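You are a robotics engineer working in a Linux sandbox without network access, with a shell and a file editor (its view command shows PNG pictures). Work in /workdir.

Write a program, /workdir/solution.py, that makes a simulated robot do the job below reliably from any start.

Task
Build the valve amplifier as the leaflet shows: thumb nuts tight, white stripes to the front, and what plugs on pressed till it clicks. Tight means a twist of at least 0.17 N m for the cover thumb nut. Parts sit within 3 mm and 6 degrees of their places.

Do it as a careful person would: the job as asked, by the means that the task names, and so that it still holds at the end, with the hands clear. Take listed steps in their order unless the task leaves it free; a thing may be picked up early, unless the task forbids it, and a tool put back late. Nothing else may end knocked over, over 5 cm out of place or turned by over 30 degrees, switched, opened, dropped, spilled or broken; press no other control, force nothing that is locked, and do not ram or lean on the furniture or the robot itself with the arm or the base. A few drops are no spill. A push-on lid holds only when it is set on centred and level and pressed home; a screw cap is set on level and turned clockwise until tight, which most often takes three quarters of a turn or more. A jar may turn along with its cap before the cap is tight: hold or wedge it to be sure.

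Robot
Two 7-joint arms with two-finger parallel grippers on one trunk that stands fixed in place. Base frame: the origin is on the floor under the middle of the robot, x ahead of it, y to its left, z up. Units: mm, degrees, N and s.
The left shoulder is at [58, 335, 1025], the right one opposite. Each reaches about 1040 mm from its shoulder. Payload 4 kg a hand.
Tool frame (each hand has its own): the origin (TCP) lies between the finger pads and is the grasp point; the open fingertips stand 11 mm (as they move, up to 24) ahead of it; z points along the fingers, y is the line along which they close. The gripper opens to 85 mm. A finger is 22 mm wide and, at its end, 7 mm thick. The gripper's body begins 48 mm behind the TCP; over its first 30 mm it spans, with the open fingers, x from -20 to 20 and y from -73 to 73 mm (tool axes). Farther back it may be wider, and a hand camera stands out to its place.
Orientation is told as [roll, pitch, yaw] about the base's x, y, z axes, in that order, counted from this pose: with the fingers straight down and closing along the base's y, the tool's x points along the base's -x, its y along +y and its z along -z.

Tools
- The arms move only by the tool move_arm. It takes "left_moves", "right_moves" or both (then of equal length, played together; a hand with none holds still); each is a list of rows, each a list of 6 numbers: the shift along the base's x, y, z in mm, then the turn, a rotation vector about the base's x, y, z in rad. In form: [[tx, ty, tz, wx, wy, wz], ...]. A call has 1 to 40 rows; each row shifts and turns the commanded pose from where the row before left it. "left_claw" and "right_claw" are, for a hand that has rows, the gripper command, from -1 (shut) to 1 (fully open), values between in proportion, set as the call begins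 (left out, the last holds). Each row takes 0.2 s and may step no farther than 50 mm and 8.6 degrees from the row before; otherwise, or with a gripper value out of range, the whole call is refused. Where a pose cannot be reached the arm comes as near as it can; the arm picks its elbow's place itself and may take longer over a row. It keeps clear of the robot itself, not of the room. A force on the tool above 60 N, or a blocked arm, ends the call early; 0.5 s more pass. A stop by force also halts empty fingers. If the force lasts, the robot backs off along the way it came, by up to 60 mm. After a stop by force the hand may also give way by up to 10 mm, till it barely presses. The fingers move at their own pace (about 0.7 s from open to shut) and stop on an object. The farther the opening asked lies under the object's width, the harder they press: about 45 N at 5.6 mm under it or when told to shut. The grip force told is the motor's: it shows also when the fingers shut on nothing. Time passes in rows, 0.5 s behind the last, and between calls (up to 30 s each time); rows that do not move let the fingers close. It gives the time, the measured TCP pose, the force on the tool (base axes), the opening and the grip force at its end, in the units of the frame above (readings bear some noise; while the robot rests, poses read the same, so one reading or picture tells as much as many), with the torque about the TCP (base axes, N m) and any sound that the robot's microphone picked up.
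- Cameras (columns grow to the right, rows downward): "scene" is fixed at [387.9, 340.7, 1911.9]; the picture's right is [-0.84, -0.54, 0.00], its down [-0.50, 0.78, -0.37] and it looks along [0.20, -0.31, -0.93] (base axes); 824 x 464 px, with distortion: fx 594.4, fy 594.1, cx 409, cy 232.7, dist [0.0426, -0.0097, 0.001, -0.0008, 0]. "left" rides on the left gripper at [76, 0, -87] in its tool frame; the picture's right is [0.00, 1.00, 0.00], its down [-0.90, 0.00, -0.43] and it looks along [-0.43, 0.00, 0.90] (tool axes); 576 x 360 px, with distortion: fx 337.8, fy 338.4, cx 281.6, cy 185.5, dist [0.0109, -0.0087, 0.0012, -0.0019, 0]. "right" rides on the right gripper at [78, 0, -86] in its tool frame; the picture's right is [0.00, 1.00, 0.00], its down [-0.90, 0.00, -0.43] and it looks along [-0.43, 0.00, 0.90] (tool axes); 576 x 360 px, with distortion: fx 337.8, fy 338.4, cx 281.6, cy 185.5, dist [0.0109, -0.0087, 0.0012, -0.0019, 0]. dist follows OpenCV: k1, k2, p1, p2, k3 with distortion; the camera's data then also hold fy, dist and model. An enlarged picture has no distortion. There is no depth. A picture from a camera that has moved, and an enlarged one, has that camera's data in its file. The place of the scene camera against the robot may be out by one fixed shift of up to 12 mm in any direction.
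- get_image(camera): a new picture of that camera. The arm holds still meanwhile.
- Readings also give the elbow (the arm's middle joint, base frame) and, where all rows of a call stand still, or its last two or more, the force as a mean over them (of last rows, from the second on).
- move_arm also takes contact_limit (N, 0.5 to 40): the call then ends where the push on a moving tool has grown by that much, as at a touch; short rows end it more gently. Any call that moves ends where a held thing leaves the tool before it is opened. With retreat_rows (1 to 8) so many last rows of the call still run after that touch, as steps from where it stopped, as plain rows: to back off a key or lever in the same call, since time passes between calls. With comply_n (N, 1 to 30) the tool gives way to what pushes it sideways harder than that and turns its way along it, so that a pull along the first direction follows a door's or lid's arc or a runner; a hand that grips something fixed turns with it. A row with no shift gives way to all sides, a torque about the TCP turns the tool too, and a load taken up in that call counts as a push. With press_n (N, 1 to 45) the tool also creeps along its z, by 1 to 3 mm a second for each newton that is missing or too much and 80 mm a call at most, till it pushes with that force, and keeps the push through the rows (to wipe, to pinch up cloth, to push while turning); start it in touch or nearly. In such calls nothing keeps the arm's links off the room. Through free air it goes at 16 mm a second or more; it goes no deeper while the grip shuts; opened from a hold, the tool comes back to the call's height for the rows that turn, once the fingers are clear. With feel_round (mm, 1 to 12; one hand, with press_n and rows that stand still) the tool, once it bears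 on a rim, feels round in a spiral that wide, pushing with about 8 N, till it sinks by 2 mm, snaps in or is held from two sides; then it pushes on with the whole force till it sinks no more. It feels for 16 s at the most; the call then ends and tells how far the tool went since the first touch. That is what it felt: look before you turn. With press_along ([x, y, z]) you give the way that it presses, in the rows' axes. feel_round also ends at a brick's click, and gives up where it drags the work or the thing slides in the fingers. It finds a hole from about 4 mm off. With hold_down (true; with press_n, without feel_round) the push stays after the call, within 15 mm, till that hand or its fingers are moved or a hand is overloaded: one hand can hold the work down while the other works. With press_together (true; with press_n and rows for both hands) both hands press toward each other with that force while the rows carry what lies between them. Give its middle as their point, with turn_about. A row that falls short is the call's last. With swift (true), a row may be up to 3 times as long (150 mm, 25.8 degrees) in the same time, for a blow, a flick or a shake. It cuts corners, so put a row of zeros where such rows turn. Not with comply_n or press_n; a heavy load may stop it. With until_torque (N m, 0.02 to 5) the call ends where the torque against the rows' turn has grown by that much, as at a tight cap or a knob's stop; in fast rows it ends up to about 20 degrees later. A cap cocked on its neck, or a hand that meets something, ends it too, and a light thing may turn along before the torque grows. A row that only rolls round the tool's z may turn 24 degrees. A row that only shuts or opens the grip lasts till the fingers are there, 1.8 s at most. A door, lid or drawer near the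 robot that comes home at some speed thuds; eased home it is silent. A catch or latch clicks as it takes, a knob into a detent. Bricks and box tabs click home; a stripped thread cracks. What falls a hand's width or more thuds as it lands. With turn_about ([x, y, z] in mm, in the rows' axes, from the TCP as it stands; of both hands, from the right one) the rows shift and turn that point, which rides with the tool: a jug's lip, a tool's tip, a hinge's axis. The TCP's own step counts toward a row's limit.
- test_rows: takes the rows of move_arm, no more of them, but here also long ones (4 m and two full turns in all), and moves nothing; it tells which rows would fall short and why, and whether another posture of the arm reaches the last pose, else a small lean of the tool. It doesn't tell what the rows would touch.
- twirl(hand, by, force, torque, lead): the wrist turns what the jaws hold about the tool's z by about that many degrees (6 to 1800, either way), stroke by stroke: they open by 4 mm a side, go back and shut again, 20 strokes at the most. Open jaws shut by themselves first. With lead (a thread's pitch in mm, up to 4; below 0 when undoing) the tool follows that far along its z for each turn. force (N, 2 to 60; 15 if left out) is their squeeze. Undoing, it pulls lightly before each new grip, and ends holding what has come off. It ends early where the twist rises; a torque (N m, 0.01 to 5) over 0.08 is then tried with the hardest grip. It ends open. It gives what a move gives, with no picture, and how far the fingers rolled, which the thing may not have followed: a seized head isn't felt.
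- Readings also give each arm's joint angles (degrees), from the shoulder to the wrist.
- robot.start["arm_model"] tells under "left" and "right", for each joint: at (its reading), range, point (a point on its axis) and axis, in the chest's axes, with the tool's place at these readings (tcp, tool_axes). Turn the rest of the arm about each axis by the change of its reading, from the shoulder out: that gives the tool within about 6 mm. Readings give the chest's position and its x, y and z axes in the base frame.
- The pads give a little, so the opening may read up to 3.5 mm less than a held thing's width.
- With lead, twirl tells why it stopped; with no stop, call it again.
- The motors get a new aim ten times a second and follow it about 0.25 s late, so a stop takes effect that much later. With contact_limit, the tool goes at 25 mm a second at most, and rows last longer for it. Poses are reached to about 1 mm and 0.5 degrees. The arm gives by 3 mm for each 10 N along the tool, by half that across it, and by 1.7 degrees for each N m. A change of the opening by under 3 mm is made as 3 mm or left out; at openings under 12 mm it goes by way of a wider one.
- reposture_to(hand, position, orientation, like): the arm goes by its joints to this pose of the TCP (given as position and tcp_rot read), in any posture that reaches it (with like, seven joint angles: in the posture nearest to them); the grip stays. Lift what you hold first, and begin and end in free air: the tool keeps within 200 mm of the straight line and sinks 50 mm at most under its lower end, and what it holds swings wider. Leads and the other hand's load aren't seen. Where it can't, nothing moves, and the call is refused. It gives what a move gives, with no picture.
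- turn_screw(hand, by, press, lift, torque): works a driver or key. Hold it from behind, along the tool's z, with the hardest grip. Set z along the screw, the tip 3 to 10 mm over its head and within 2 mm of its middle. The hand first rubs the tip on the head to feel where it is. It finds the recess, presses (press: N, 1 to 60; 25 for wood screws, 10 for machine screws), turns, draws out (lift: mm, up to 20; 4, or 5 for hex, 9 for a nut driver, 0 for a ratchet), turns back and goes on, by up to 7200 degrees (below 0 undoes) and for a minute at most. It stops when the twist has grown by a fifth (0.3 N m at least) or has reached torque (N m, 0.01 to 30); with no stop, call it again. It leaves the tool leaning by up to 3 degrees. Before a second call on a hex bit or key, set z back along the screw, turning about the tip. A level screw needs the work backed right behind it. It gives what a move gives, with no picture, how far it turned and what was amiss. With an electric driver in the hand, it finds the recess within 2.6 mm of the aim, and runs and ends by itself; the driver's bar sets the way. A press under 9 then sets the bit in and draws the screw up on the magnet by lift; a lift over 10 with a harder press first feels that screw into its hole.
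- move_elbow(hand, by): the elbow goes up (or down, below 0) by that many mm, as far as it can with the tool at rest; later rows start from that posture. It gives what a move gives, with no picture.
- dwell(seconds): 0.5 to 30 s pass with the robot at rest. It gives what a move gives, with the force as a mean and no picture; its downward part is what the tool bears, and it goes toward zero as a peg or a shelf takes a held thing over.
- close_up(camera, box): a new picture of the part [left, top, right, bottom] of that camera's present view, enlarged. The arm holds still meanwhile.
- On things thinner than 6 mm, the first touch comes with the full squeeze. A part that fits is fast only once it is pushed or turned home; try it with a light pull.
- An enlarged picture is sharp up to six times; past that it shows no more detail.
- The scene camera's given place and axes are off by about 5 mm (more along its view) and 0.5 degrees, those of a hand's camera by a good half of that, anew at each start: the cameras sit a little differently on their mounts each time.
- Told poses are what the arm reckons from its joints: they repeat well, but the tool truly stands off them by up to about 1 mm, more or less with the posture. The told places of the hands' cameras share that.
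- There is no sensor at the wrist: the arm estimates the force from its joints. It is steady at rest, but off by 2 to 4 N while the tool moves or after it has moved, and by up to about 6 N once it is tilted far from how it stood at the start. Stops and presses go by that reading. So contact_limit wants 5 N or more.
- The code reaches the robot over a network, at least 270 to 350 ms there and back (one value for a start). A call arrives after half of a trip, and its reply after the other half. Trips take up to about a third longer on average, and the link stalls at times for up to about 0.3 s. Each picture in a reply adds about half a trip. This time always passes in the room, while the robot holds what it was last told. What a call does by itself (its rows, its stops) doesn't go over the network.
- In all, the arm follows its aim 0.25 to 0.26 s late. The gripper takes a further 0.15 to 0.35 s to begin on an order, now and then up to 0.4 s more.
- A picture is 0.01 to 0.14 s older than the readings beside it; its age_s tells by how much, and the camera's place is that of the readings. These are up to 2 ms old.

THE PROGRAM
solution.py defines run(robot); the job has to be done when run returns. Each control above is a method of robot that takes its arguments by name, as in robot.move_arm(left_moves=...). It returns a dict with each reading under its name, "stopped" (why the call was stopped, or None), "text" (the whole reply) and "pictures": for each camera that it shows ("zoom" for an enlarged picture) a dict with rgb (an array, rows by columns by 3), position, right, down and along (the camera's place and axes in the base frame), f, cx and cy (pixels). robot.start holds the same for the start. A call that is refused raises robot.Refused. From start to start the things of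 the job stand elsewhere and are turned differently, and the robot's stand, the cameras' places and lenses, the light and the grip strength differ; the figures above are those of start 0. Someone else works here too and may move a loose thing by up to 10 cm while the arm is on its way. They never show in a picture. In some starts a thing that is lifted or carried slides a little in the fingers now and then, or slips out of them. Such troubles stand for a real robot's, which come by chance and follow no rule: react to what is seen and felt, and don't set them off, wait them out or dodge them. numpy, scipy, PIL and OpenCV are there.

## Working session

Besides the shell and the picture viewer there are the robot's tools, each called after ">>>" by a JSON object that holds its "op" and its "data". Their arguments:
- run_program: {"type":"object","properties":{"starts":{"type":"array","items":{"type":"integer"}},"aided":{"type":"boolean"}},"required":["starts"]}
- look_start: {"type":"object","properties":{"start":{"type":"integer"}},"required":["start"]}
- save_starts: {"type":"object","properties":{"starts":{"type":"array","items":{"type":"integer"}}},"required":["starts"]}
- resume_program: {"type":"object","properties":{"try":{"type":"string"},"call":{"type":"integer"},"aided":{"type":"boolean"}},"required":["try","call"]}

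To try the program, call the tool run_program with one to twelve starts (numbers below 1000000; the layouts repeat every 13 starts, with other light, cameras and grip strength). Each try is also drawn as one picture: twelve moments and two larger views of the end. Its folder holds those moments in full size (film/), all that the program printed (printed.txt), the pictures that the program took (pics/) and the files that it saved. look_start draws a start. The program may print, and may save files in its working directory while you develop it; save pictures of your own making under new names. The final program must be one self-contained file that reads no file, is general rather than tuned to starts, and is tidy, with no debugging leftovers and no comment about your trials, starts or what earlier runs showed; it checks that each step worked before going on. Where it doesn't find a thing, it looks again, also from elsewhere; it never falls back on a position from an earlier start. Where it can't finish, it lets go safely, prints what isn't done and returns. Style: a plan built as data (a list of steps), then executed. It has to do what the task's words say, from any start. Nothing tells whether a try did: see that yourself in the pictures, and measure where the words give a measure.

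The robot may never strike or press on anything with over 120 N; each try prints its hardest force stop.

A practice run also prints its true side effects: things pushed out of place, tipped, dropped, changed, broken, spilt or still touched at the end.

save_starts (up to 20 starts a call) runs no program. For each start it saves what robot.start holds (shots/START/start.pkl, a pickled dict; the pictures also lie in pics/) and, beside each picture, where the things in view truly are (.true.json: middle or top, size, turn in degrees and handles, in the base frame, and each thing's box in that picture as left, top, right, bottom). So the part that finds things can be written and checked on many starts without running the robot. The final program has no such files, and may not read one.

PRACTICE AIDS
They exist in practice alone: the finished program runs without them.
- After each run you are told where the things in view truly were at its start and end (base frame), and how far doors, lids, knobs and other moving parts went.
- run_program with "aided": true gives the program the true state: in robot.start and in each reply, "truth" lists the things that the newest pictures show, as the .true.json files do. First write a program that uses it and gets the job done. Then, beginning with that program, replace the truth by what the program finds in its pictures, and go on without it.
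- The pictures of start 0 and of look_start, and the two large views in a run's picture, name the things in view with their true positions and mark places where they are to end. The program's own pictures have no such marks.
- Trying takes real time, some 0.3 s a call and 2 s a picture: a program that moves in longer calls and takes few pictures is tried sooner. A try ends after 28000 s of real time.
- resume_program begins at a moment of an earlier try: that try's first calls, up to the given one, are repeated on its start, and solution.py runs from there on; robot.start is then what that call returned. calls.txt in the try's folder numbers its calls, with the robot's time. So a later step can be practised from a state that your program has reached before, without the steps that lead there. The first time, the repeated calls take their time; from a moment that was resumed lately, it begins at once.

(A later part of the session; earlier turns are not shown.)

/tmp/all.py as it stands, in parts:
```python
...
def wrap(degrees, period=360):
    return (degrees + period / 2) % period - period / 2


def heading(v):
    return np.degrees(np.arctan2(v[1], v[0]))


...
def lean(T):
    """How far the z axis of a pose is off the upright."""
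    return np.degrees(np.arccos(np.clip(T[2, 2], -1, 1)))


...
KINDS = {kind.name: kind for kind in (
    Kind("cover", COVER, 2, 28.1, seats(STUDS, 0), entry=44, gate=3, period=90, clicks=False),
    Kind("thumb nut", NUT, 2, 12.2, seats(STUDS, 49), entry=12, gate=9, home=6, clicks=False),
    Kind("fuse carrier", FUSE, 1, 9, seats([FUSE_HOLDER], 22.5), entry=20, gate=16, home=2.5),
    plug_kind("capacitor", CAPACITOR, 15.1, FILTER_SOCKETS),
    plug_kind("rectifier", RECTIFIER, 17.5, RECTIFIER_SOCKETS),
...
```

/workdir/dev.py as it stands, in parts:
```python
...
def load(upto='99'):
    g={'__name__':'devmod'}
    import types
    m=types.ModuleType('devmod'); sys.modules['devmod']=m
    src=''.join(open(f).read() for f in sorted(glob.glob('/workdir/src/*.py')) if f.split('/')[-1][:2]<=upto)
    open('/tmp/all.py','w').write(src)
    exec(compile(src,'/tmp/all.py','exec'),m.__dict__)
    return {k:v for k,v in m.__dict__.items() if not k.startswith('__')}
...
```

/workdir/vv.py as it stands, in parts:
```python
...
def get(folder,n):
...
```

```bash
cd /workdir; grep -E "^\[(7[0-9]|13[4-9]|14[0-7]) " runs/020_start148/log.txt | cut -c1-260; echo; grep -E "^\[(30[4-9]|31[0-8]) " runs/020_start148/log.txt | cut -c1-260
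```

```text
[70 v26 157s]     mv r 18 {} at [ 400.  -499.4 1079.5] err [ 0.   0.6 -0.5] 0.4 F [ 0.3 -0.8  0.1] Mz 0.0 w 36.7 q [-34   4  -3  98  -5  71  32] 
[71 v26 162s]     mv l 14 {'_claw': -0.06} at [751.5 101.  930.6] err [0.1 1.2 0.3] 0.3 F [ 2.2  1.9 -1.2] Mz -0.12 w 39.6 q [22 43  5 72 -1 35 -4] 
[72 v27 162s] chassis 0.88 309 [ 0.8 -1.5  1.1 -0.  -0.   0.1]
[73 v27 164s]     mv l 1 {} at [751.3  98.5 930.5] err [-0.8  0.1 -0.9] 0.2 F [ 2.   2.9 -0.5] Mz -0.27 w 39.6 q [22 43  5 72 -1 35 -5] 
[74 v27 167s]     mv l 4 {'limit': 9} at [752.1  98.3 892.9] err [ 0.  -0.1  0. ] 0.2 F [ 3.5  2.2 -1.3] Mz -0.04 w 39.6 q [22 46  5 74 -1 30 -5] 
[75 v27 170s]     mv l 3 {'swift': True} at [755.2  87.7 892.2] err [-0.5  0.1 -0.7] 0.2 F [0.7 0.9 0.2] Mz -0.09 w 39.6 q [ 41  70  49  30 -17  80 -73] 
[76 v27 171s]     mv l 1 {'_claw': -1.0} at [754.6  88.4 892.1] err [-1.1  0.8 -0.8] 0.0 F [-1.8  2.5  0.2] Mz -0.16 w 24.5 q [ 41  70  49  30 -17  80 -73] 
[77 v27 175s]     mv l 6 {'swift': True, 'orque': 0.55} at [758.6 108.1 892.1] err [-0.8  2.1  0.2] 0.5 F [-1.1  5.3  0.4] Mz -0.3 w 24.1 q [-10  68 -58  46  29  65  52] 
[78 v27 177s]     mv l 1 {'_claw': -0.06} at [758.6 108.1 892.1] err [-0.8  2.1  0.2] 0.5 F [ 2.2  2.4 -1.3] Mz -0.27 w 40.0 q [-10  68 -58  46  29  64  52] 
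[78 v27 177s] stroke 125 5.65 -0.3 -0.03
[79 v27 180s]     mv l 6 {'swift': True} at [755.4  87.9 892.4] err [-0.3  0.3 -0.5] 0.2 F [ 2.4  1.8 -2.4] Mz 0.12 w 40.0 q [ 40  69  44  30 -12  80 -74] 
[134 v27 331s]     mv l 1 {'_claw': -0.06} at [758.9 108.4 892.3] err [-0.5  2.4  0.4] 0.7 F [1.6 0.  0.1] Mz -0.15 w 39.6 q [-10  68 -59  46  30  65  51] 
[134 v27 331s] stroke 125 0.79 -0.17 -0.02
[135 v27 335s]     mv l 6 {'swift': True} at [755.8  87.  892.5] err [ 0.1 -0.6 -0.4] 0.3 F [ 0.2  1.2 -0.4] Mz -0.04 w 39.6 q [ 40  69  43  29 -10  80 -75] 
[136 v27 337s]     mv l 1 {'_claw': -1.0} at [754.5  87.1 892.7] err [-1.2 -0.5 -0.2] 0.4 F [-2.2  1.7  1. ] Mz -0.02 w 24.5 q [ 40  69  43  28 -10  81 -75] 
[137 v27 340s]     mv l 6 {'swift': True, 'orque': 0.55} at [758.6 109.  893. ] err [-0.8  3.   1.1] 0.5 F [-2.8  6.5  1.3] Mz -0.14 w 24.5 q [-10  68 -59  46  30  65  51] 
[138 v27 342s]     mv l 1 {'_claw': -0.06} at [758.6 108.9 892.9] err [-0.8  2.9  1. ] 0.5 F [ 1.4  1.6 -1.1] Mz -0.13 w 40.0 q [-10  68 -59  46  30  65  51] 
[138 v27 342s] stroke 125 0.44 -0.14 -0.01
[139 v27 346s]     mv l 6 {'swift': True} at [755.3  86.8 892.4] err [-0.4 -0.8 -0.5] 0.3 F [ 3.9 -1.7 -1.3] Mz 0.13 w 40.0 q [ 40  69  42  29 -10  80 -75] 
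[140 v27 348s]     mv l 1 {'_claw': -1.0} at [754.8  86.8 893.1] err [-0.9 -0.8  0.2] 0.3 F [ 2.3 -2.4  0.2] Mz 0.18 w 24.5 q [ 40  69  42  28 -10  81 -75] 
[141 v27 350s]   call move_arm {'swift': True, 'until_torque': 0.55} stopped in row 3 (left hand): the held thing left the tool; the commanded pose is now the measured one [] [1.8, 0.8, -2.1] 0.0 []
[141 v27 350s]     mv l 6 {'swift': True, 'orque': 0.55} at [751.6  95.3 900.5] err [ -7.8 -10.7   8.6] 70.0 F [ 1.8  0.8 -2.1] Mz 0.02 w 0.0 q [ 25  46   6  72  10  33 -26] 
[142 v27 352s]     mv l 3 {} at [753.   94.9 900.5] err [ 1.1 -2.6  8.6] 0.6 F [-1.2  0.9  7.2] Mz 0.1 w 0.0 q [ 22  46   2  73  10  32 -20] 
[143 v27 354s]     mv l 1 {'_claw': -0.06} at [753.   95.1 900.3] err [ 1.1 -2.4  8.4] 0.7 F [ 2.9  1.3 -2. ] Mz -0.05 w 40.0 q [ 22  46   2  73  10  32 -20] 
[143 v27 354s] stroke 60 0.28 0.1 0.15
[144 v27 356s]     mv l 3 {'swift': True} at [756.4  86.6 893.2] err [ 0.7 -1.   0.3] 0.5 F [ 2.1  0.4 -1.6] Mz 0.05 w 40.0 q [ 40  69  46  29 -14  80 -74] 
[145 v27 357s]     mv l 1 {'_claw': -1.0} at [755.6  85.3 900.5] err [-0.1 -2.3  7.6] 0.5 F [-2.  -1.3  6.9] Mz 0.01 w 0.0 q [ 40  69  46  28 -13  81 -74] 
[145 v27 357s] 
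[145 v27 357s] PRINT   a thumb nut is not on its stud
[147 v27 362s]     mv l 1 {'_claw': -0.06} at [755.9  85.3 900.5] err [-0.1  0.1  0.1] 0.1 F [ 1.1  0.3 -1.2] Mz -0.02 w 40.0 q [ 40  69  46  28 -13  81 -74] 
[147 v27 362s] plan thumb nut [762.4  95.9 868.2] 0 left 6.9 margin 5.0 w 25 tilts 20 20 to [762.4  95.9 860.9] 0 True

[304 v52 677s]     mv r 7 {'swift': True} at [ 760.5 -138.6  892.6] err [ 0.5 -0.3  0.4] 0.3 F [ 1.  -1.6 -0.2] Mz 0.18 w 40.0 q [ -3  71 -51  27  27  83  69] 
[305 v52 679s]     mv r 1 {'_claw': -1.0} at [ 759.7 -138.2  892.6] err [-0.3  0.1  0.4] 0.3 F [ 0.3 -1.9  1.3] Mz 0.2 w 24.1 q [ -3  71 -51  28  27  83  69] 
[306 v52 682s]     mv r 7 {'swift': True, 'orque': 0.55} at [ 755.4 -124.9  892.2] err [ 0.2 -0.5  1. ] 0.4 F [ 0.  -3.7 -0.4] Mz -0.02 w 24.1 q [ 40  69  65  36 -40  81 -58] 
[307 v52 683s]     mv r 1 {'_claw': -0.06} at [ 754.7 -124.3  890.7] err [-0.5  0.1 -0.5] 0.4 F [ 0.1 -2.2  1.2] Mz 0.1 w 40.0 q [ 40  69  65  37 -40  81 -58] 
[307 v52 683s] stroke 135 0.0 -0.02 -0.12
[308 v52 687s]     mv r 7 {'swift': True} at [ 759.1 -137.9  891.9] err [-0.9  0.4 -0.3] 0.1 F [ 0.4 -0.9 -1.2] Mz 0.02 w 40.0 q [ -3  71 -52  28  27  83  69] 
[309 v52 688s]     mv r 1 {'_claw': -1.0} at [ 759.7 -138.8  893. ] err [-0.3 -0.5  0.8] 0.3 F [ 1.5 -2.8  1.2] Mz 0.07 w 24.1 q [ -3  70 -51  28  27  82  69] 
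[310 v52 690s]   call move_arm {'swift': True, 'until_torque': 0.55} stopped in row 4 (right hand): the torque grew by the amount asked; the commanded pose is now the measured one [] [-0.2, 0.4, 7.2] 0.0 []
[310 v52 690s]     mv r 7 {'swift': True, 'orque': 0.55} at [ 754.2 -133.9  899.7] err [-1.  -9.5  8.5] 88.6 F [-0.2  0.4  7.2] Mz 0.24 w 0.0 q [  4  51 -16  61   3  49  26] 
[311 v52 692s]   call move_arm {} stopped in row 3 (right hand): the held thing left the tool; the commanded pose is now the measured one [] [-0.2, -0.2, 0.6] 0.0 []
[311 v52 692s]     mv r 3 {} at [ 754.2 -134.6  899.8] err [0.2 0.3 8.6] 0.5 F [-0.2 -0.2  0.6] Mz 0.08 w 0.0 q [  6  50 -13  62   2  48  21] 
[312 v52 694s]     mv r 1 {'_claw': -0.06} at [ 755.1 -134.4  899.3] err [ 0.9  0.2 -0.5] 0.1 F [ 1.5 -0.2  0.4] Mz 0.15 w 40.0 q [  6  50 -13  62   2  48  21] 
[312 v52 694s] stroke 51 0 0.08 -0.07
[313 v52 696s]     mv r 3 {'swift': True} at [ 760.7 -138.2  891.3] err [ 0.7  0.1 -0.9] 0.4 F [ 1.5 -0.6 -0.3] Mz 0.13 w 40.0 q [ -3  72 -57  26  33  85  68] 
[314 v52 697s]     mv r 1 {'_claw': -1.0} at [ 760.1 -138.5  891.6] err [ 0.1 -0.2 -0.6] 0.8 F [-0.6 -1.3 -0.4] Mz 0.36 w 24.5 q [ -3  72 -57  26  33  85  69] 
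[315 v52 701s]     mv r 7 {'swift': True, 'orque': 0.55} at [ 755.2 -124.9  891.1] err [-0.  -0.5 -0.1] 0.8 F [-2.2 -4.7  1.5] Mz 0.51 w 24.5 q [ 40  68  60  37 -35  79 -58] 
[316 v52 703s]     mv r 1 {'_claw': -0.06} at [ 756.2 -123.8  890.6] err [ 1.   0.6 -0.6] 0.5 F [ 0.3 -1.1  1. ] Mz -0.05 w 40.0 q [ 40  68  60  37 -35  78 -58] 
[316 v52 703s] stroke 135 0 0.51 0.56
[317 v52 704s]     mv r 2 {} at [ 756.2 -124.2  930.8] err [ 1.   0.2 -0.4] 0.5 F [-0.3 -0.7 -0.7] Mz 0.01 w 40.0 q [ 38  66  60  32 -34  84 -59] 
[317 v52 704s] PRINT done: tighten thumb nut 2
[317 v52 704s] == done; next: put on fuse carrier 1 cpu 49 real 1963
[317 v52 704s] plan fuse carrier [ 630.9 -403.7  768.1] 89 right 16.0 margin 9.0 w 18 tilts 29 60 to [754.7 -12.5 833.6] 0 True
[318 v52 709s]     mv r 9 {'_claw': -0.2} at [ 636.5 -427.9  817.2] err [ 0.7  0.8 -0.5] 0.5 F [ 1.8 -2.   0.1] Mz 0.1 w 33.8 q [ -8  65  39  55 -56  94 -35] 
```

```bash
cd /workdir; for s in 143 144 145 146 147 149; do echo == $s; grep -v "    mv " runs/020_start$s/log.txt | grep -E "strokes|stroke [0-9]+ (0\.[0-9]+|1\.[0-4])|until_torque|left the tool|PRINT.*nut" | cut -c1-250 | sed 's/the commanded pose is now the measured one//; s/call move_arm//' | head -42; done
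```

```text
== 143
[82 v29 173s] PRINT   the thumb nut did not go into its place
[113 v38 228s] PRINT   the thumb nut sits badly between the fingers
[113 v38 228s] PRINT FAILED put on thumb nut 1
[139 v44 271s] strokes left 38 213.86649242733407 110
[208 v45 444s] stroke 105 1.33 0.13 -0.01
[212 v45 454s] stroke 105 1.04 0.09 0.11
[216 v45 464s] stroke 105 0.75 -0.01 0.04
[220 v45 474s] stroke 105 0.46 0.02 -0.02
[222 v45 479s]    {'left_claw': -1.0} stopped in row 1 (left hand): the held thing left the tool;  [] [-0.5, -0.2, 0.3] 0.0 []
[222 v45 479s] PRINT   a thumb nut is not on its stud
[234 v47 504s] PRINT   the thumb nut did not come up
[243 v49 518s]    {} stopped in row 2 (right hand): the held thing left the tool;  [] [-1.2, 1.4, 0.8] 0.0 []
[243 v49 518s] PRINT   the thumb nut did not come up
[243 v49 518s] PRINT FAILED tighten thumb nut 1
[263 v55 546s] PRINT done: put on thumb nut 2
[263 v55 546s] strokes right 0 -20.976364186585158 300
[291 v56 635s] stroke 295 1.08 0.05 -0.01
[295 v56 649s] stroke 295 0.26 0.08 -0.04
[298 v56 660s]    {'swift': True, 'until_torque': 0.55} stopped in row 8 (right hand): the torque grew by the amount asked;  [] [-2.4, 2.5, 2.5] 24.1 []
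[301 v56 664s] PRINT done: tighten thumb nut 2
== 144
[67 v26 132s] PRINT done: put on thumb nut 1
[67 v26 132s] strokes left 22 221.26019202078567 120
[132 v27 284s] stroke 115 1.21 -0.11 -0.16
[136 v27 294s] stroke 115 0.89 -0.05 -0.4
[140 v27 302s] stroke 115 0.57 0.01 -0.07
[144 v27 311s] stroke 115 0.25 0.0 -0.13
[151 v27 327s]    {'swift': True, 'until_torque': 0.55} stopped in row 5 (left hand): the torque grew by the amount asked;  [] [2.2, 1.0, -0.1] 24.0 []
[154 v27 332s] PRINT done: tighten thumb nut 1
[174 v33 362s] PRINT done: put on thumb nut 2
[174 v33 362s] strokes right 22 -94.39235458685948 140
[230 v34 493s] stroke 135 1.13 -0.22 -0.12
[234 v34 503s] stroke 135 0.75 -0.17 -0.13
[238 v34 513s] stroke 135 0.38 -0.24 -0.07
[242 v34 523s] stroke 135 0.0 0.07 0.32
[243 v34 524s] PRINT done: tighten thumb nut 2
== 145
[74 v27 153s] PRINT done: put on thumb nut 1
[74 v27 153s] strokes left 30 231.27134442204198 130
[131 v28 302s] stroke 125 1.49 -0.26 0.0
[135 v28 312s] stroke 125 1.14 -0.21 -0.03
[139 v28 323s] stroke 125 0.79 0.02 -0.03
[143 v28 334s] stroke 125 0.44 -0.03 -0.03
[145 v28 339s]    {'left_claw': -1.0} stopped in row 1 (left hand): the held thing left the tool;  [] [-2.0, -0.3, 0.5] 0.0 []
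[145 v28 339s] PRINT   a thumb nut is not on its stud
[155 v30 356s] PRINT   the thumb nut did not come up
[165 v32 375s] PRINT   the thumb nut did not come up
[175 v34 393s] PRINT   the thumb nut did not come up
[183 v36 410s] PRINT   the fingers did not close on the thumb nut
[192 v38 423s] PRINT   the fingers did not close on the thumb nut
[192 v38 423s] PRINT FAILED tighten thumb nut 1
[228 v49 487s]    {} stopped in row 2 (right hand): the held thing left the tool;  [] [0.2, 2.9, 1.3] 0.0 []
[228 v49 487s] PRINT   the thumb nut did not come up
[238 v51 502s] PRINT   the thumb nut did not come up
[246 v53 518s] PRINT   the fingers did not close on the thumb nut
[259 v55 545s] PRINT   the thumb nut did not come up
[268 v57 559s]    {} stopped in row 1 (left hand): the held thing left the tool;  [] [-0.9, 1.1, -0.7] 0.0 []
[268 v57 559s] PRINT   the thumb nut did not come up
[268 v57 559s] PRINT FAILED put on thumb nut 2
[287 v62 589s] strokes right 30 -93.38623230071948 140
[340 v63 719s] PRINT done: tighten thumb nut 2
== 146
[69 v26 147s] PRINT done: put on thumb nut 1
[69 v26 147s] strokes left 22 235.08691059811898 140
[125 v27 282s] stroke 135 1.12 -0.01 0.05
[129 v27 291s] stroke 135 0.75 0.0 0.01
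[133 v27 301s] stroke 135 0.37 -0.04 0.03
[142 v27 324s] PRINT done: tighten thumb nut 1
[159 v32 350s] PRINT done: put on thumb nut 2
[159 v32 350s] strokes right 30 -100.56383685953065 130
[215 v33 489s] stroke 125 1.49 0.15 -0.2
[219 v33 499s] stroke 125 1.14 0.19 0.06
[223 v33 509s] stroke 125 0.79 0.35 -0.06
[227 v33 520s] stroke 125 0.44 0.25 0.01
[230 v33 529s]    {'swift': True, 'until_torque': 0.55} stopped in row 6 (right hand): the torque grew by the amount asked;  [] [-1.6, 0.1, 0.9] 23.9 []
[232 v33 531s] stroke 109 0.14 0.55 0.38
[233 v33 533s] PRINT done: tighten thumb nut 2
== 147
[74 v27 176s] PRINT done: put on thumb nut 1
[74 v27 176s] strokes left 30 231.2666731793966 130
[131 v28 324s] stroke 125 1.49 -0.16 -0.2
[135 v28 335s] stroke 125 1.14 -0.02 0.0
[139 v28 346s] stroke 125 0.79 -0.21 -0.01
[143 v28 357s] stroke 125 0.44 -0.25 0.01
[146 v28 364s]    {'swift': True, 'until_torque': 0.55} stopped in row 2 (left hand): the held thing left the tool;  [] [-1.5, 1.1, 1.3] 0.0 []
[148 v28 368s] stroke 34 0.35 0.02 0.15
[151 v28 374s]    {'swift': True, 'until_torque': 0.55} stopped in row 4 (left hand): the held thing left the tool;  [] [0.1, 1.6, 0.4] 0.0 []
[153 v28 378s] stroke 69 0.16 -0.17 -0.12
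[156 v28 384s]    {'swift': True, 'until_torque': 0.55} stopped in row 2 (left hand): the held thing left the tool;  [] [-1.6, -0.6, -0.7] 0.0 []
[158 v28 388s] stroke 27 0.08 -0.22 0.04
[161 v28 393s]    {'swift': True, 'until_torque': 0.55} stopped in row 2 (left hand): the held thing left the tool;  [] [-0.8, -1.4, 0.9] 0.0 []
[163 v28 396s] stroke 27 0.01 -0.24 -0.02
[166 v28 402s]    {'swift': True, 'until_torque': 0.55} stopped in row 2 (left hand): the held thing left the tool;  [] [1.9, -0.9, 0.1] 0.0 []
[171 v28 410s]    {'swift': True, 'until_torque': 0.55} stopped in row 2 (left hand): the held thing left the tool;  [] [1.4, 0.0, 0.0] 0.0 []
[176 v28 419s]    {'swift': True, 'until_torque': 0.55} stopped in row 2 (left hand): the held thing left the tool;  [] [-0.1, -0.4, -0.4] 0.0 []
[181 v28 427s]    {'swift': True, 'until_torque': 0.55} stopped in row 1 (left hand): the held thing left the tool;  [] [0.7, -0.8, 0.2] 0.0 []
[186 v28 436s]    {'swift': True, 'until_torque': 0.55} stopped in row 2 (left hand): the held thing left the tool;  [] [1.4, 0.3, -0.4] 0.0 []
[191 v28 444s]    {'swift': True, 'until_torque': 0.55} stopped in row 2 (left hand): the held thing left the tool;  [] [1.3, -0.7, -1.3] 0.0 []
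[196 v28 453s]    {'swift': True, 'until_torque': 0.55} stopped in row 2 (left hand): the held thing left the tool;  [] [0.5, 1.5, -1.5] 0.0 []
[201 v28 462s]    {'swift': True, 'until_torque': 0.55} stopped in row 2 (left hand): the held thing left the tool;  [] [-0.2, -0.3, -0.8] 0.0 []
[206 v28 470s]    {'swift': True, 'until_torque': 0.55} stopped in row 1 (left hand): the held thing left the tool;  [] [-0.9, 0.9, 0.9] 0.0 []
[211 v28 478s]    {'swift': True, 'until_torque': 0.55} stopped in row 2 (left hand): the held thing left the tool;  [] [0.7, 1.1, -2.7] 0.0 []
[216 v28 487s]    {'swift': True, 'until_torque': 0.55} stopped in row 1 (left hand): the held thing left the tool;  [] [2.5, 0.6, -0.7] 0.0 []
[221 v28 495s]    {'swift': True, 'until_torque': 0.55} stopped in row 1 (left hand): the held thing left the tool;  [] [0.2, -0.2, -0.8] 0.0 []
[223 v28 499s] PRINT   a thumb nut did not get tight
[224 v28 501s] strokes left 30 231.2449640535056 130
[232 v29 515s]    {'swift': True, 'until_torque': 0.55} stopped in row 2 (left hand): the held thing left the tool;  [] [1.5, -0.3, 0.3] 0.0 []
[237 v29 524s]    {'swift': True, 'until_torque': 0.55} stopped in row 2 (left hand): the held thing left the tool;  [] [0.7, -0.2, -1.2] 0.0 []
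[242 v29 532s]    {'swift': True, 'until_torque': 0.55} stopped in row 2 (left hand): the held thing left the tool;  [] [-0.1, 1.5, 0.1] 0.0 []
[247 v29 541s]    {'swift': True, 'until_torque': 0.55} stopped in row 2 (left hand): the held thing left the tool;  [] [-1.5, 0.5, 2.7] 0.0 []
[252 v29 549s]    {'swift': True, 'until_torque': 0.55} stopped in row 2 (left hand): the held thing left the tool;  [] [0.8, -0.1, -0.9] 0.0 []
[257 v29 558s]    {'swift': True, 'until_torque': 0.55} stopped in row 2 (left hand): the held thing left the tool;  [] [0.9, 0.1, -0.3] 0.0 []
[262 v29 567s]    {'swift': True, 'until_torque': 0.55} stopped in row 2 (left hand): the held thing left the tool;  [] [0.9, 1.7, -0.3] 0.0 []
[267 v29 576s]    {'swift': True, 'until_torque': 0.55} stopped in row 2 (left hand): the held thing left the tool;  [] [2.5, -2.8, 1.5] 0.0 []
[272 v29 586s]    {'swift': True, 'until_torque': 0.55} stopped in row 2 (left hand): the held thing left the tool;  [] [-1.2, 2.2, 2.0] 0.0 []
[277 v29 595s]    {'swift': True, 'until_torque': 0.55} stopped in row 2 (left hand): the held thing left the tool;  [] [1.2, -0.8, 3.6] 0.0 []
[282 v29 604s]    {'swift': True, 'until_torque': 0.55} stopped in row 2 (left hand): the held thing left the tool;  [] [0.1, 0.5, -0.7] 0.0 []
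[287 v29 612s]    {'swift': True, 'until_torque': 0.55} stopped in row 2 (left hand): the held thing left the tool;  [] [1.6, -0.6, 0.1] 0.0 []
[292 v29 621s]    {'swift': True, 'until_torque': 0.55} stopped in row 2 (left hand): the held thing left the tool;  [] [-2.5, -2.0, 0.6] 0.0 []
[297 v29 630s]    {'swift': True, 'until_torque': 0.55} stopped in row 1 (left hand): the held thing left the tool;  [] [-1.4, 0.1, -0.9] 0.0 []
== 149
[59 v23 126s]    {} stopped in row 8 (right hand): the held thing left the tool;  [] [-0.4, 1.0, -1.4] 0.0 []
[59 v23 126s] PRINT   the right hand did not get through: stopped in row 8 (right hand): the held thing left the tool; 
[80 v29 158s] PRINT done: put on thumb nut 1
[80 v29 158s] strokes left 30 231.2884910445508 130
[137 v30 307s] stroke 125 1.49 0.32 0.1
[141 v30 317s] stroke 125 1.14 0.22 -0.04
[145 v30 328s] stroke 125 0.79 0.07 -0.01
[149 v30 338s] stroke 125 0.44 0.4 0.04
[153 v30 349s] stroke 125 0.1 0.15 -0.04
[156 v30 356s]    {'swift': True, 'until_torque': 0.55} stopped in row 3 (left hand): the torque grew by the amount asked;  [] [-4.0, -1.6, 0.6] 24.5 []
[159 v30 361s] PRINT done: tighten thumb nut 1
[221 v49 466s] PRINT done: put on thumb nut 2
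[221 v49 466s] strokes right 22 -94.27600738888003 140
[227 v50 477s] PRINT   a thumb nut is not on its stud
[232 v51 486s] PRINT   no thumb nut can be gripped
[233 v51 518s] PRINT   no thumb nut can be gripped
[234 v51 551s] PRINT   no thumb nut can be gripped
[235 v51 583s] PRINT   no thumb nut can be gripped
[236 v51 616s] PRINT   no thumb nut can be gripped
[236 v51 616s] PRINT FAILED tighten thumb nut 2
```

```bash
cd /workdir; awk -F'[][ ]' '$2>=278 && $2<=345' runs/020_start144/log.txt | grep -v "    mv \|review False" | cut -c1-200 | sed 's/the commanded pose.*l \[/[/'
```

```text
[278 v43 581s] chassis 0.96 95 [ 0.1 -0.1 -0.2 -0.  -0.  -0. ]
[278 v43 581s] check fuse carrier True 0.98 45 [-0.3  0.8  0.1] 0.4 5.2
[278 v43 581s] PRINT done: put on fuse carrier 1
[278 v43 581s] == done; next: put on capacitor 1 cpu 41 real 1486
[278 v43 581s] plan capacitor [735.3 195.4 800.4] 0 left 3.5 margin 9.0 w 30 tilts 20 20 to [762.9  30.4 823.8] 0 True
[280 v44 587s] review True capacitor 0 [735.3 195.4 800.4] [ 1.6 -0.9  0.2] 0.94 152 4.6 4.0
[280 v44 587s] stripe 156 True 10 0.0
[281 v45 587s] other driver valve [576.1 194.6 799.3] [ 0.5 -0.3 -0.2] 0.93 14
[282 v46 587s] other power valve [657.  194.8 809.3] [-0.1  0.1 -0.1] 0.68 49
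[283 v47 587s] other power valve [735.3 265.3 809. ] [ 1.3 -0.5  0.2] 0.71 65
[283 v47 587s] stripe 164 True 10 0.0
[283 v47 587s] plan capacitor [736.6 194.4 800.8] 1 left 3.5 margin 9.0 w 30 tilts 20 20 to [762.9  30.4 823.8] 0 True
[286 v48 599s] review True capacitor 0 [736.6 194.4 800.8] [-1.4  0.9 -0.4] 1.0 113 4.6 4.2
[289 v49 603s] at grasp 0.99 149 4.7 [-0.1 -0.4  0.  -0.1 -0.  -0. ] hand off [-0.9 -0.6  1.1]
[295 v50 611s] chassis 0.82 81 [-0.3  1.5  0.   0.  -0.   0.1]
[295 v50 611s] held 0.85 111 [[ 0.3  0.1 -0.2] [ 0.1 -0.1 -0. ]] 0.49 66 [[-6.8  0.1  4.4] [-0.1  8.9  0.3]]
[295 v50 611s] line up [-0.9 -0.1 24.3] 0.5 0.97
[297 v51 613s] chassis 0.82 67 [-0.2  0.2  0.   0.  -0.  -0. ]
[297 v51 613s] held 0.84 112 [[ 0.   0.  -0.1] [ 0.   0.  -0. ]] 0.85 113 [[ 0.2  0.  -0.7] [ 0.   0.1 -0. ]]
[297 v51 613s] line up [-0.   0.1 16. ] 0.2 0.18
[299 v51 618s] lowered 2.9
[300 v51 619s]   call move_arm {'press_n': 28, 'press_along': [0, 0, -1]} None [] [-3.9, 2.3, 20.1] 30.1 []
[301 v51 621s]   call move_arm {'press_n': 37, 'press_along': [0, 0, -1]} None ['heard: snap'] [-14.6, 7.5, 32.5] 30.1 []
[302 v51 622s]   call move_arm {'press_n': 6, 'press_along': [0, 0, -1]} None [] [-4.6, 2.3, 10.2] 30.1 []
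[306 v52 627s] chassis 0.82 145 [-0.1 -0.2 -0.2 -0.   0.  -0.1]
[306 v52 627s] stripe 0 False 0 0.0
[306 v52 627s] check capacitor False 0.86 128 [ 0.2 -0.1  1.7] 0.4 0.5
[308 v53 630s] chassis 0.8 236 [-0.2  0.1 -0.6 -0.   0.   0.2]
[308 v53 630s] stripe 159 True 10 1.0
[308 v53 630s] check capacitor True 0.93 251 [ 0.1 -0.3  1.8] 0.4 -4.3
[308 v53 630s] PRINT done: put on capacitor 1
[308 v53 630s] == done; next: put on capacitor 2 cpu 47 real 1592
[308 v53 630s] plan capacitor [575.1 335.3 800.2] 0 left 3.3 margin 9.0 w 31 tilts 30 30 to [762.1 -71.9 823. ] 0 True
[310 v54 635s] review True capacitor 0 [575.1 335.3 800.2] [-0.   0.4  0.3] 0.91 154 4.6 4.5
[310 v54 635s] stripe 148 True 10 0.0
[311 v55 635s] other driver valve [655.5 265.4 799.1] [-0.3  0.7  0. ] 0.76 76
[311 v55 635s] stripe 154 True 10 0.0
[312 v56 635s] other power valve [655.  335.8 809.1] [0.2 0.3 0.1] 0.72 57
[312 v56 635s] stripe 165 True 10 0.0
[313 v57 635s] other power valve [574.9 265.3 809. ] [0.6 0.6 0.2] 0.67 61
[313 v57 635s] stripe 183 True 10 0.0
[313 v57 635s] plan capacitor [574.9 335.7 800.5] 1 left 3.6 margin 9.0 w 31 tilts 30 30 to [762.1 -71.9 823. ] 0 True
[315 v58 641s] review True capacitor 0 [574.9 335.7 800.5] [ 0.6 -0.2 -0.1] 0.99 90 4.9 4.9
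[318 v59 646s] at grasp 1.0 131 5.0 [ 0.  -0.4  0.4 -0.3  0.   0.3] hand off [-0.6 -0.1  0.2]
[322 v60 654s] chassis 0.75 86 [ 0.1  0.1  0.6  0.  -0.  -0. ]
[322 v60 654s] held 1.0 129 [[-0.   0.  -0.2] [-0.  -0.1  0. ]] 1.0 128 [[-0.   0.  -0.2] [-0.  -0.1  0.3]]
[322 v60 654s] line up [ 0.8  0.  26.8] 0.3 0.85
[324 v61 657s] chassis 0.74 72 [-0.1  0.1 -0.   0.   0.  -0. ]
[324 v61 657s] held 1.0 128 [[-0.   0.  -0. ] [ 0.   0.   0.1]] 1.0 129 [[-0.1  0.   0. ] [ 0.   0.1  0.5]]
[324 v61 657s] line up [-0.4 -0.5 16.1] 0.3 0.69
[326 v61 661s] lowered 2.8
[327 v61 663s]   call move_arm {'press_n': 28, 'press_along': [0, 0, -1]} None [] [-8.4, 5.9, 20.7] 30.4 []
[328 v61 664s]   call move_arm {'press_n': 37, 'press_along': [0, 0, -1]} None ['heard: snap'] [-15.4, 10.7, 33.2] 30.4 []
[329 v61 666s]   call move_arm {'press_n': 6, 'press_along': [0, 0, -1]} None [] [-4.4, 4.0, 10.6] 30.4 []
[333 v62 670s] chassis 0.88 182 [ 0.  -0.  -0.2  0.   0.  -0. ]
[333 v62 670s] stripe 0 False 0 0.0
[333 v62 670s] check capacitor False 0.98 113 [-0.  -0.1  1.4] 0.0 0.1
[335 v63 673s] chassis 0.78 228 [ 0.  -0.3 -0.6  0.   0.   0.1]
[335 v63 673s] stripe 155 True 10 0.0
[335 v63 673s] check capacitor True 0.92 234 [ 0.2 -0.7  2. ] 0.0 -6.1
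[335 v63 673s] 
[335 v63 673s] PRINT   no capacitor can be gripped
[336 v63 706s] 
[336 v63 706s] PRINT   no capacitor can be gripped
[337 v63 739s] 
[337 v63 739s] PRINT   no capacitor can be gripped
[338 v63 771s] 
[338 v63 771s] PRINT   no capacitor can be gripped
[339 v63 803s] 
[339 v63 803s] PRINT   no capacitor can be gripped
[339 v63 803s] PRINT FAILED put on capacitor 2
[340 v63 836s] plan rectifier [735.2 335.1 816.1] 0 left 1.4 margin 9.0 w 36 tilts 10 10 to [688.  -20.2 822.8] 0 True
[342 v64 842s] review True rectifier 0 [735.2 335.1 816.1] [0.2 0.5 0.2] 0.81 67 2.5 2.5
[342 v64 842s] stripe 141 True 10 1.0
[342 v64 842s] plan rectifier [735.4 335.6 816.3] 1 left 1.9 margin 9.0 w 36 tilts 20 20 to [688.  -20.2 822.8] 0 True
[344 v65 848s] review True rectifier 0 [735.4 335.6 816.3] [-0.1 -0.2 -0. ] 0.93 50 3.2 3.0
```

```bash
cd /workdir; for s in 143 144 145 146 147 148 149; do echo == $s; grep -E "\] check " runs/020_start$s/log.txt | grep -v "cover\|nut" | cut -c1-120; done; ls runs/020_start144
```

```text
== 143
[336 v65 720s] check fuse carrier True 0.68 31 [ 0.   0.6 -0.2] 2.1 7.5
[367 v77 768s] check capacitor False 0.23 17 [ 1.  -0.4  0.4] 10.7 1.1
[369 v78 771s] check capacitor True 0.0 0 [-0. -0. -0.] 10.7 -0.3
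[371 v79 773s] check capacitor True 1.0 31 [0.2 0.4 0.9] 10.7 -1.2
== 144
[278 v43 581s] check fuse carrier True 0.98 45 [-0.3  0.8  0.1] 0.4 5.2
[306 v52 627s] check capacitor False 0.86 128 [ 0.2 -0.1  1.7] 0.4 0.5
[308 v53 630s] check capacitor True 0.93 251 [ 0.1 -0.3  1.8] 0.4 -4.3
[333 v62 670s] check capacitor False 0.98 113 [-0.  -0.1  1.4] 0.0 0.1
[335 v63 673s] check capacitor True 0.92 234 [ 0.2 -0.7  2. ] 0.0 -6.1
[362 v69 877s] check rectifier False 1.0 19 [-0.6 -0.4 -0.9] 0.0 -0.1
[364 v70 879s] check rectifier True 0.68 19 [-2.9 -1.  -5.2] 0.0 -2.6
== 145
[371 v71 776s] check fuse carrier True 0.89 62 [-0.4  0.6  0.6] 0.3 4.2
[399 v82 829s] check capacitor False 0.81 116 [-0.1  0.2  1.2] 0.5 0.0
[401 v83 832s] check capacitor True 0.95 252 [ 0.3 -0.6  1.8] 0.7 2.7
[514 v124 1044s] check rectifier False 0.76 101 [ 0.1 -0.2  1.1] 0.1 0.1
[516 v125 1046s] check rectifier True 0.82 114 [ 0.3 -0.3  1. ] 0.0 0.8
[536 v130 1077s] check power valve True 0.83 96 [-0.9 -0.2 -0.7] 0.0 -0.1
== 146
[254 v38 568s] check fuse carrier True 0.55 38 [-0.   0.8  1.3] 0.5 -3.2
[280 v46 614s] check capacitor False 0.82 118 [-0.4 -0.5  1.6] 0.5 0.1
[282 v47 618s] check capacitor True 0.93 250 [ 0.  -0.4  1.9] 0.8 -4.1
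[328 v63 701s] check capacitor True 0.9 278 [-0.2 -0.5  1.8] 1.5 -0.6
[375 v79 821s] check power valve False 0.5 12 [0.5 0.3 0.2] 10.2 0.6
[377 v80 824s] check power valve True 0.84 25 [0.3 0.1 1.7] 10.2 1.8
== 147
[600 v89 1230s] check fuse carrier True 0.98 43 [ 0.2 -0.4 -0.6] 0.2 -0.0
[627 v99 1274s] check capacitor False 0.81 117 [-0.5 -0.5  1.4] 0.4 0.4
[629 v100 1276s] check capacitor True 0.95 257 [ 0.2 -0.7  1.8] 0.9 -2.0
[655 v111 1322s] check capacitor True 0.85 275 [-0.3 -0.8  1.7] 1.0 -2.1
[678 v118 1364s] check rectifier True 0.84 112 [0.3 0.  0.1] 0.0 -1.1
[697 v123 1396s] check power valve True 0.82 103 [ 0.1 -0.3  0.4] 0.0 -0.7
[717 v128 1427s] check power valve False 0.0 0 [0.2 0.1 0. ] 0.0 0.1
[719 v129 1430s] check power valve False 0.9 16 [-1.3 -1.6 -3.5] 0.0 -1.5
== 148
[337 v57 737s] check fuse carrier True 0.98 45 [-0.4  0.7 -0.4] 0.2 5.9
[363 v66 782s] check capacitor False 0.92 133 [-0.   0.   1.8] 0.5 -0.7
[365 v67 786s] check capacitor True 0.95 255 [ 0.  -0.4  1.6] 0.8 -1.0
[394 v74 867s] check rectifier False 0.92 89 [0.4 0.1 0.6] 0.0 -0.0
[396 v75 871s] check rectifier True 0.84 119 [0.1 0.4 0.1] 0.0 -0.9
== 149
[288 v64 744s] check fuse carrier True 0.9 39 [ 0.3 -0.3 -0.3] 0.0 0.0
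calls.txt
cp154.pkl
cp16.pkl
cp174.pkl
cp243.pkl
cp278.pkl
cp308.pkl
cp33.pkl
cp51.pkl
cp67.pkl
film
film.png
log.txt
pics
printed.txt
scene.pkl
solution.py
v
```

```bash
cd /workdir; cat > t42.py <<'EOF'
import vv,sys,glob; from vv import *
TRUE={(735,335):-65,(575,265):-120,(655,335):-80,(655,195):-50,(735,265):-105,(575,195):-125,(655,265):-70,(735,195):-60,(575,335):-115}
for s,dy in ((143,-50),(144,0),(145,0),(146,50),(147,0),(148,0)):
    folder=f'runs/020_start{s}'; last={}
    for n in range(11,len(glob.glob(folder+'/v/*'))+1):
        d=pickle.load(open(f'{folder}/v/{n}.pkl','rb'))
        for name,T,m,read in d['things'] or []:
            if KINDS[name].plug and read and not m and lean(T)<10:
                for k,y in TRUE.items():
                    if np.hypot(T[0,3]-k[0],T[1,3]-k[1]-dy)<8:
                        e=round(float(wrap(heading(T[:3,0])-y)),1)
                        if abs(last.get(k,[(0,0,99)])[-1][2]-e)>0.25: last.setdefault(k,[]).append((name[:3],n,e))
    print(s,list(last.values()))
EOF
OMP_NUM_THREADS=1 python3 t42.py
```

```text
143 [[('cap', 67, -0.0), ('cap', 74, 3.0), ('cap', 109, -84.8), ('cap', 113, -88.0), ('cap', 118, -70.6), ('cap', 122, -71.7), ('cap', 147, -15.6), ('cap', 149, -16.6)], [('rec', 73, -0.2), ('rec', 181, 1.5)], [('cap', 93, 0.2), ('cap', 99, -6.0), ('cap', 126, -4.0), ('cap', 129, -5.0), ('cap', 133, -3.3), ('cap', 153, -3.8), ('cap', 154, -2.6), ('cap', 160, 8.3), ('cap', 162, 5.6), ('cap', 166, 12.6), ('cap', 168, 6.1), ('cap', 172, 16.9), ('cap', 177, 16.1)], [('dri', 94, 0.2), ('dri', 216, -0.1), ('dri', 228, -0.6), ('dri', 252, -1.3), ('dri', 264, 0.4)], [('dri', 96, 0.4), ('dri', 168, 2.0), ('dri', 177, 1.7), ('dri', 216, -0.4)], [('pow', 97, 0.1), ('pow', 129, -0.8), ('pow', 216, 1.0), ('pow', 228, -0.3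), ('pow', 252, 1.0), ('pow', 264, 1.5)], [('pow', 119, -1.0), ('pow', 181, -0.0)], [('pow', 128, 0.2), ('pow', 129, -0.9), ('pow', 133, 0.1), ('pow', 154, -0.8), ('pow', 160, 0.2), ('pow', 162, -1.0), ('pow', 166, -0.2), ('pow', 174, -1.1), ('pow', 177, 0.6), ('pow', 208, -2.1), ('pow', 210, -3.8), ('pow', 212, -2.8), ('pow', 214, -2.0), ('pow', 216, 0.4), ('pow', 228, -0.1), ('pow', 244, -2.3), ('pow', 246, -4.0), ('pow', 248, -1.5), ('pow', 250, 0.5), ('pow', 252, 1.0), ('pow', 264, 0.3)]]
144 [[('cap', 45, -0.2), ('cap', 49, 3.8)], [('pow', 48, -0.6), ('pow', 66, -1.0)], [('cap', 55, 0.3), ('cap', 59, 5.9)], [('dri', 56, 0.8), ('dri', 59, -0.0)], [('pow', 57, 0.3), ('pow', 59, -1.0)], [('pow', 58, 0.2)], [('rec', 65, 1.0)]]
145 [[('cap', 73, 0.2), ('cap', 79, -3.7)], [('dri', 74, -0.1), ('dri', 100, 1.1), ('dri', 102, -0.8), ('dri', 110, 2.1), ('dri', 112, -0.8)], [('dri', 75, 0.6), ('dri', 85, 2.2), ('dri', 98, 1.9), ('dri', 99, 1.1), ('dri', 104, 0.2)], [('pow', 76, -0.3), ('pow', 127, -0.7)], [('pow', 78, 0.1)], [('rec', 117, 0.2), ('rec', 121, -0.7)]]
146 [[('cap', 40, -0.2), ('cap', 43, 3.7), ('dri', 319, -29.8), ('dri', 334, -28.7)], [('cap', 54, -61.3), ('cap', 60, -62.7)], [('pow', 57, 1.0), ('pow', 72, 2.3), ('pow', 187, -59.7), ('pow', 192, -58.3), ('dri', 283, -0.5)], [('pow', 107, -0.2), ('pow', 111, -1.0), ('dri', 296, -40.1), ('dri', 301, -41.1), ('dri', 310, -38.8), ('dri', 325, -39.7), ('dri', 340, -40.5)], [('dri', 108, 0.0), ('dri', 111, 0.5), ('dri', 138, 2.3), ('dri', 186, 0.2), ('dri', 286, -20.2), ('dri', 287, -20.9), ('dri', 300, -19.0)], [('pow', 110, -0.2), ('pow', 134, 0.1), ('pow', 138, 15.0), ('pow', 141, 17.3), ('pow', 145, 14.1), ('pow', 146, 16.6), ('pow', 150, 14.5), ('pow', 151, 15.8), ('pow', 155, 14.3), ('pow', 156, 15.9), ('pow', 160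, 13.4), ('pow', 166, 14.7), ('pow', 167, 16.9), ('pow', 171, 13.9), ('pow', 172, 16.7), ('pow', 176, 12.8), ('pow', 177, 12.5), ('pow', 198, 15.6), ('pow', 200, 16.3), ('pow', 204, 14.8), ('pow', 210, 31.1), ('pow', 216, 31.7), ('pow', 218, 32.9), ('pow', 225, 30.6), ('pow', 231, 30.3), ('pow', 233, 30.7), ('pow', 237, 30.1), ('pow', 239, 29.8), ('pow', 256, 30.1), ('pow', 306, 31.2)], [('dri', 188, 0.3)], [('pow', 284, 0.1)]]
147 [[('cap', 91, -0.5), ('cap', 96, 0.8)], [('pow', 95, -0.7), ('pow', 115, -5.2), ('pow', 120, -1.1)], [('cap', 102, 0.4), ('cap', 108, -0.9)], [('dri', 103, 0.2), ('dri', 125, 1.0)], [('dri', 105, 0.3), ('dri', 125, -0.5)], [('pow', 106, -0.1), ('pow', 108, 0.9), ('pow', 125, -0.2)], [('pow', 107, 0.2), ('pow', 108, -0.2)], [('rec', 113, 0.9), ('rec', 115, 2.0)]]
148 [[('cap', 59, -0.4), ('cap', 63, 0.7)], [('pow', 62, -0.9)], [('rec', 69, 0.7), ('rec', 71, 0.3)], [('pow', 70, 0.4)]]
```

```bash
cd /workdir; OMP_NUM_THREADS=1 python3 vv.py runs/020_start144 54 58 59 60 62 63
```

```text
(no output)
```

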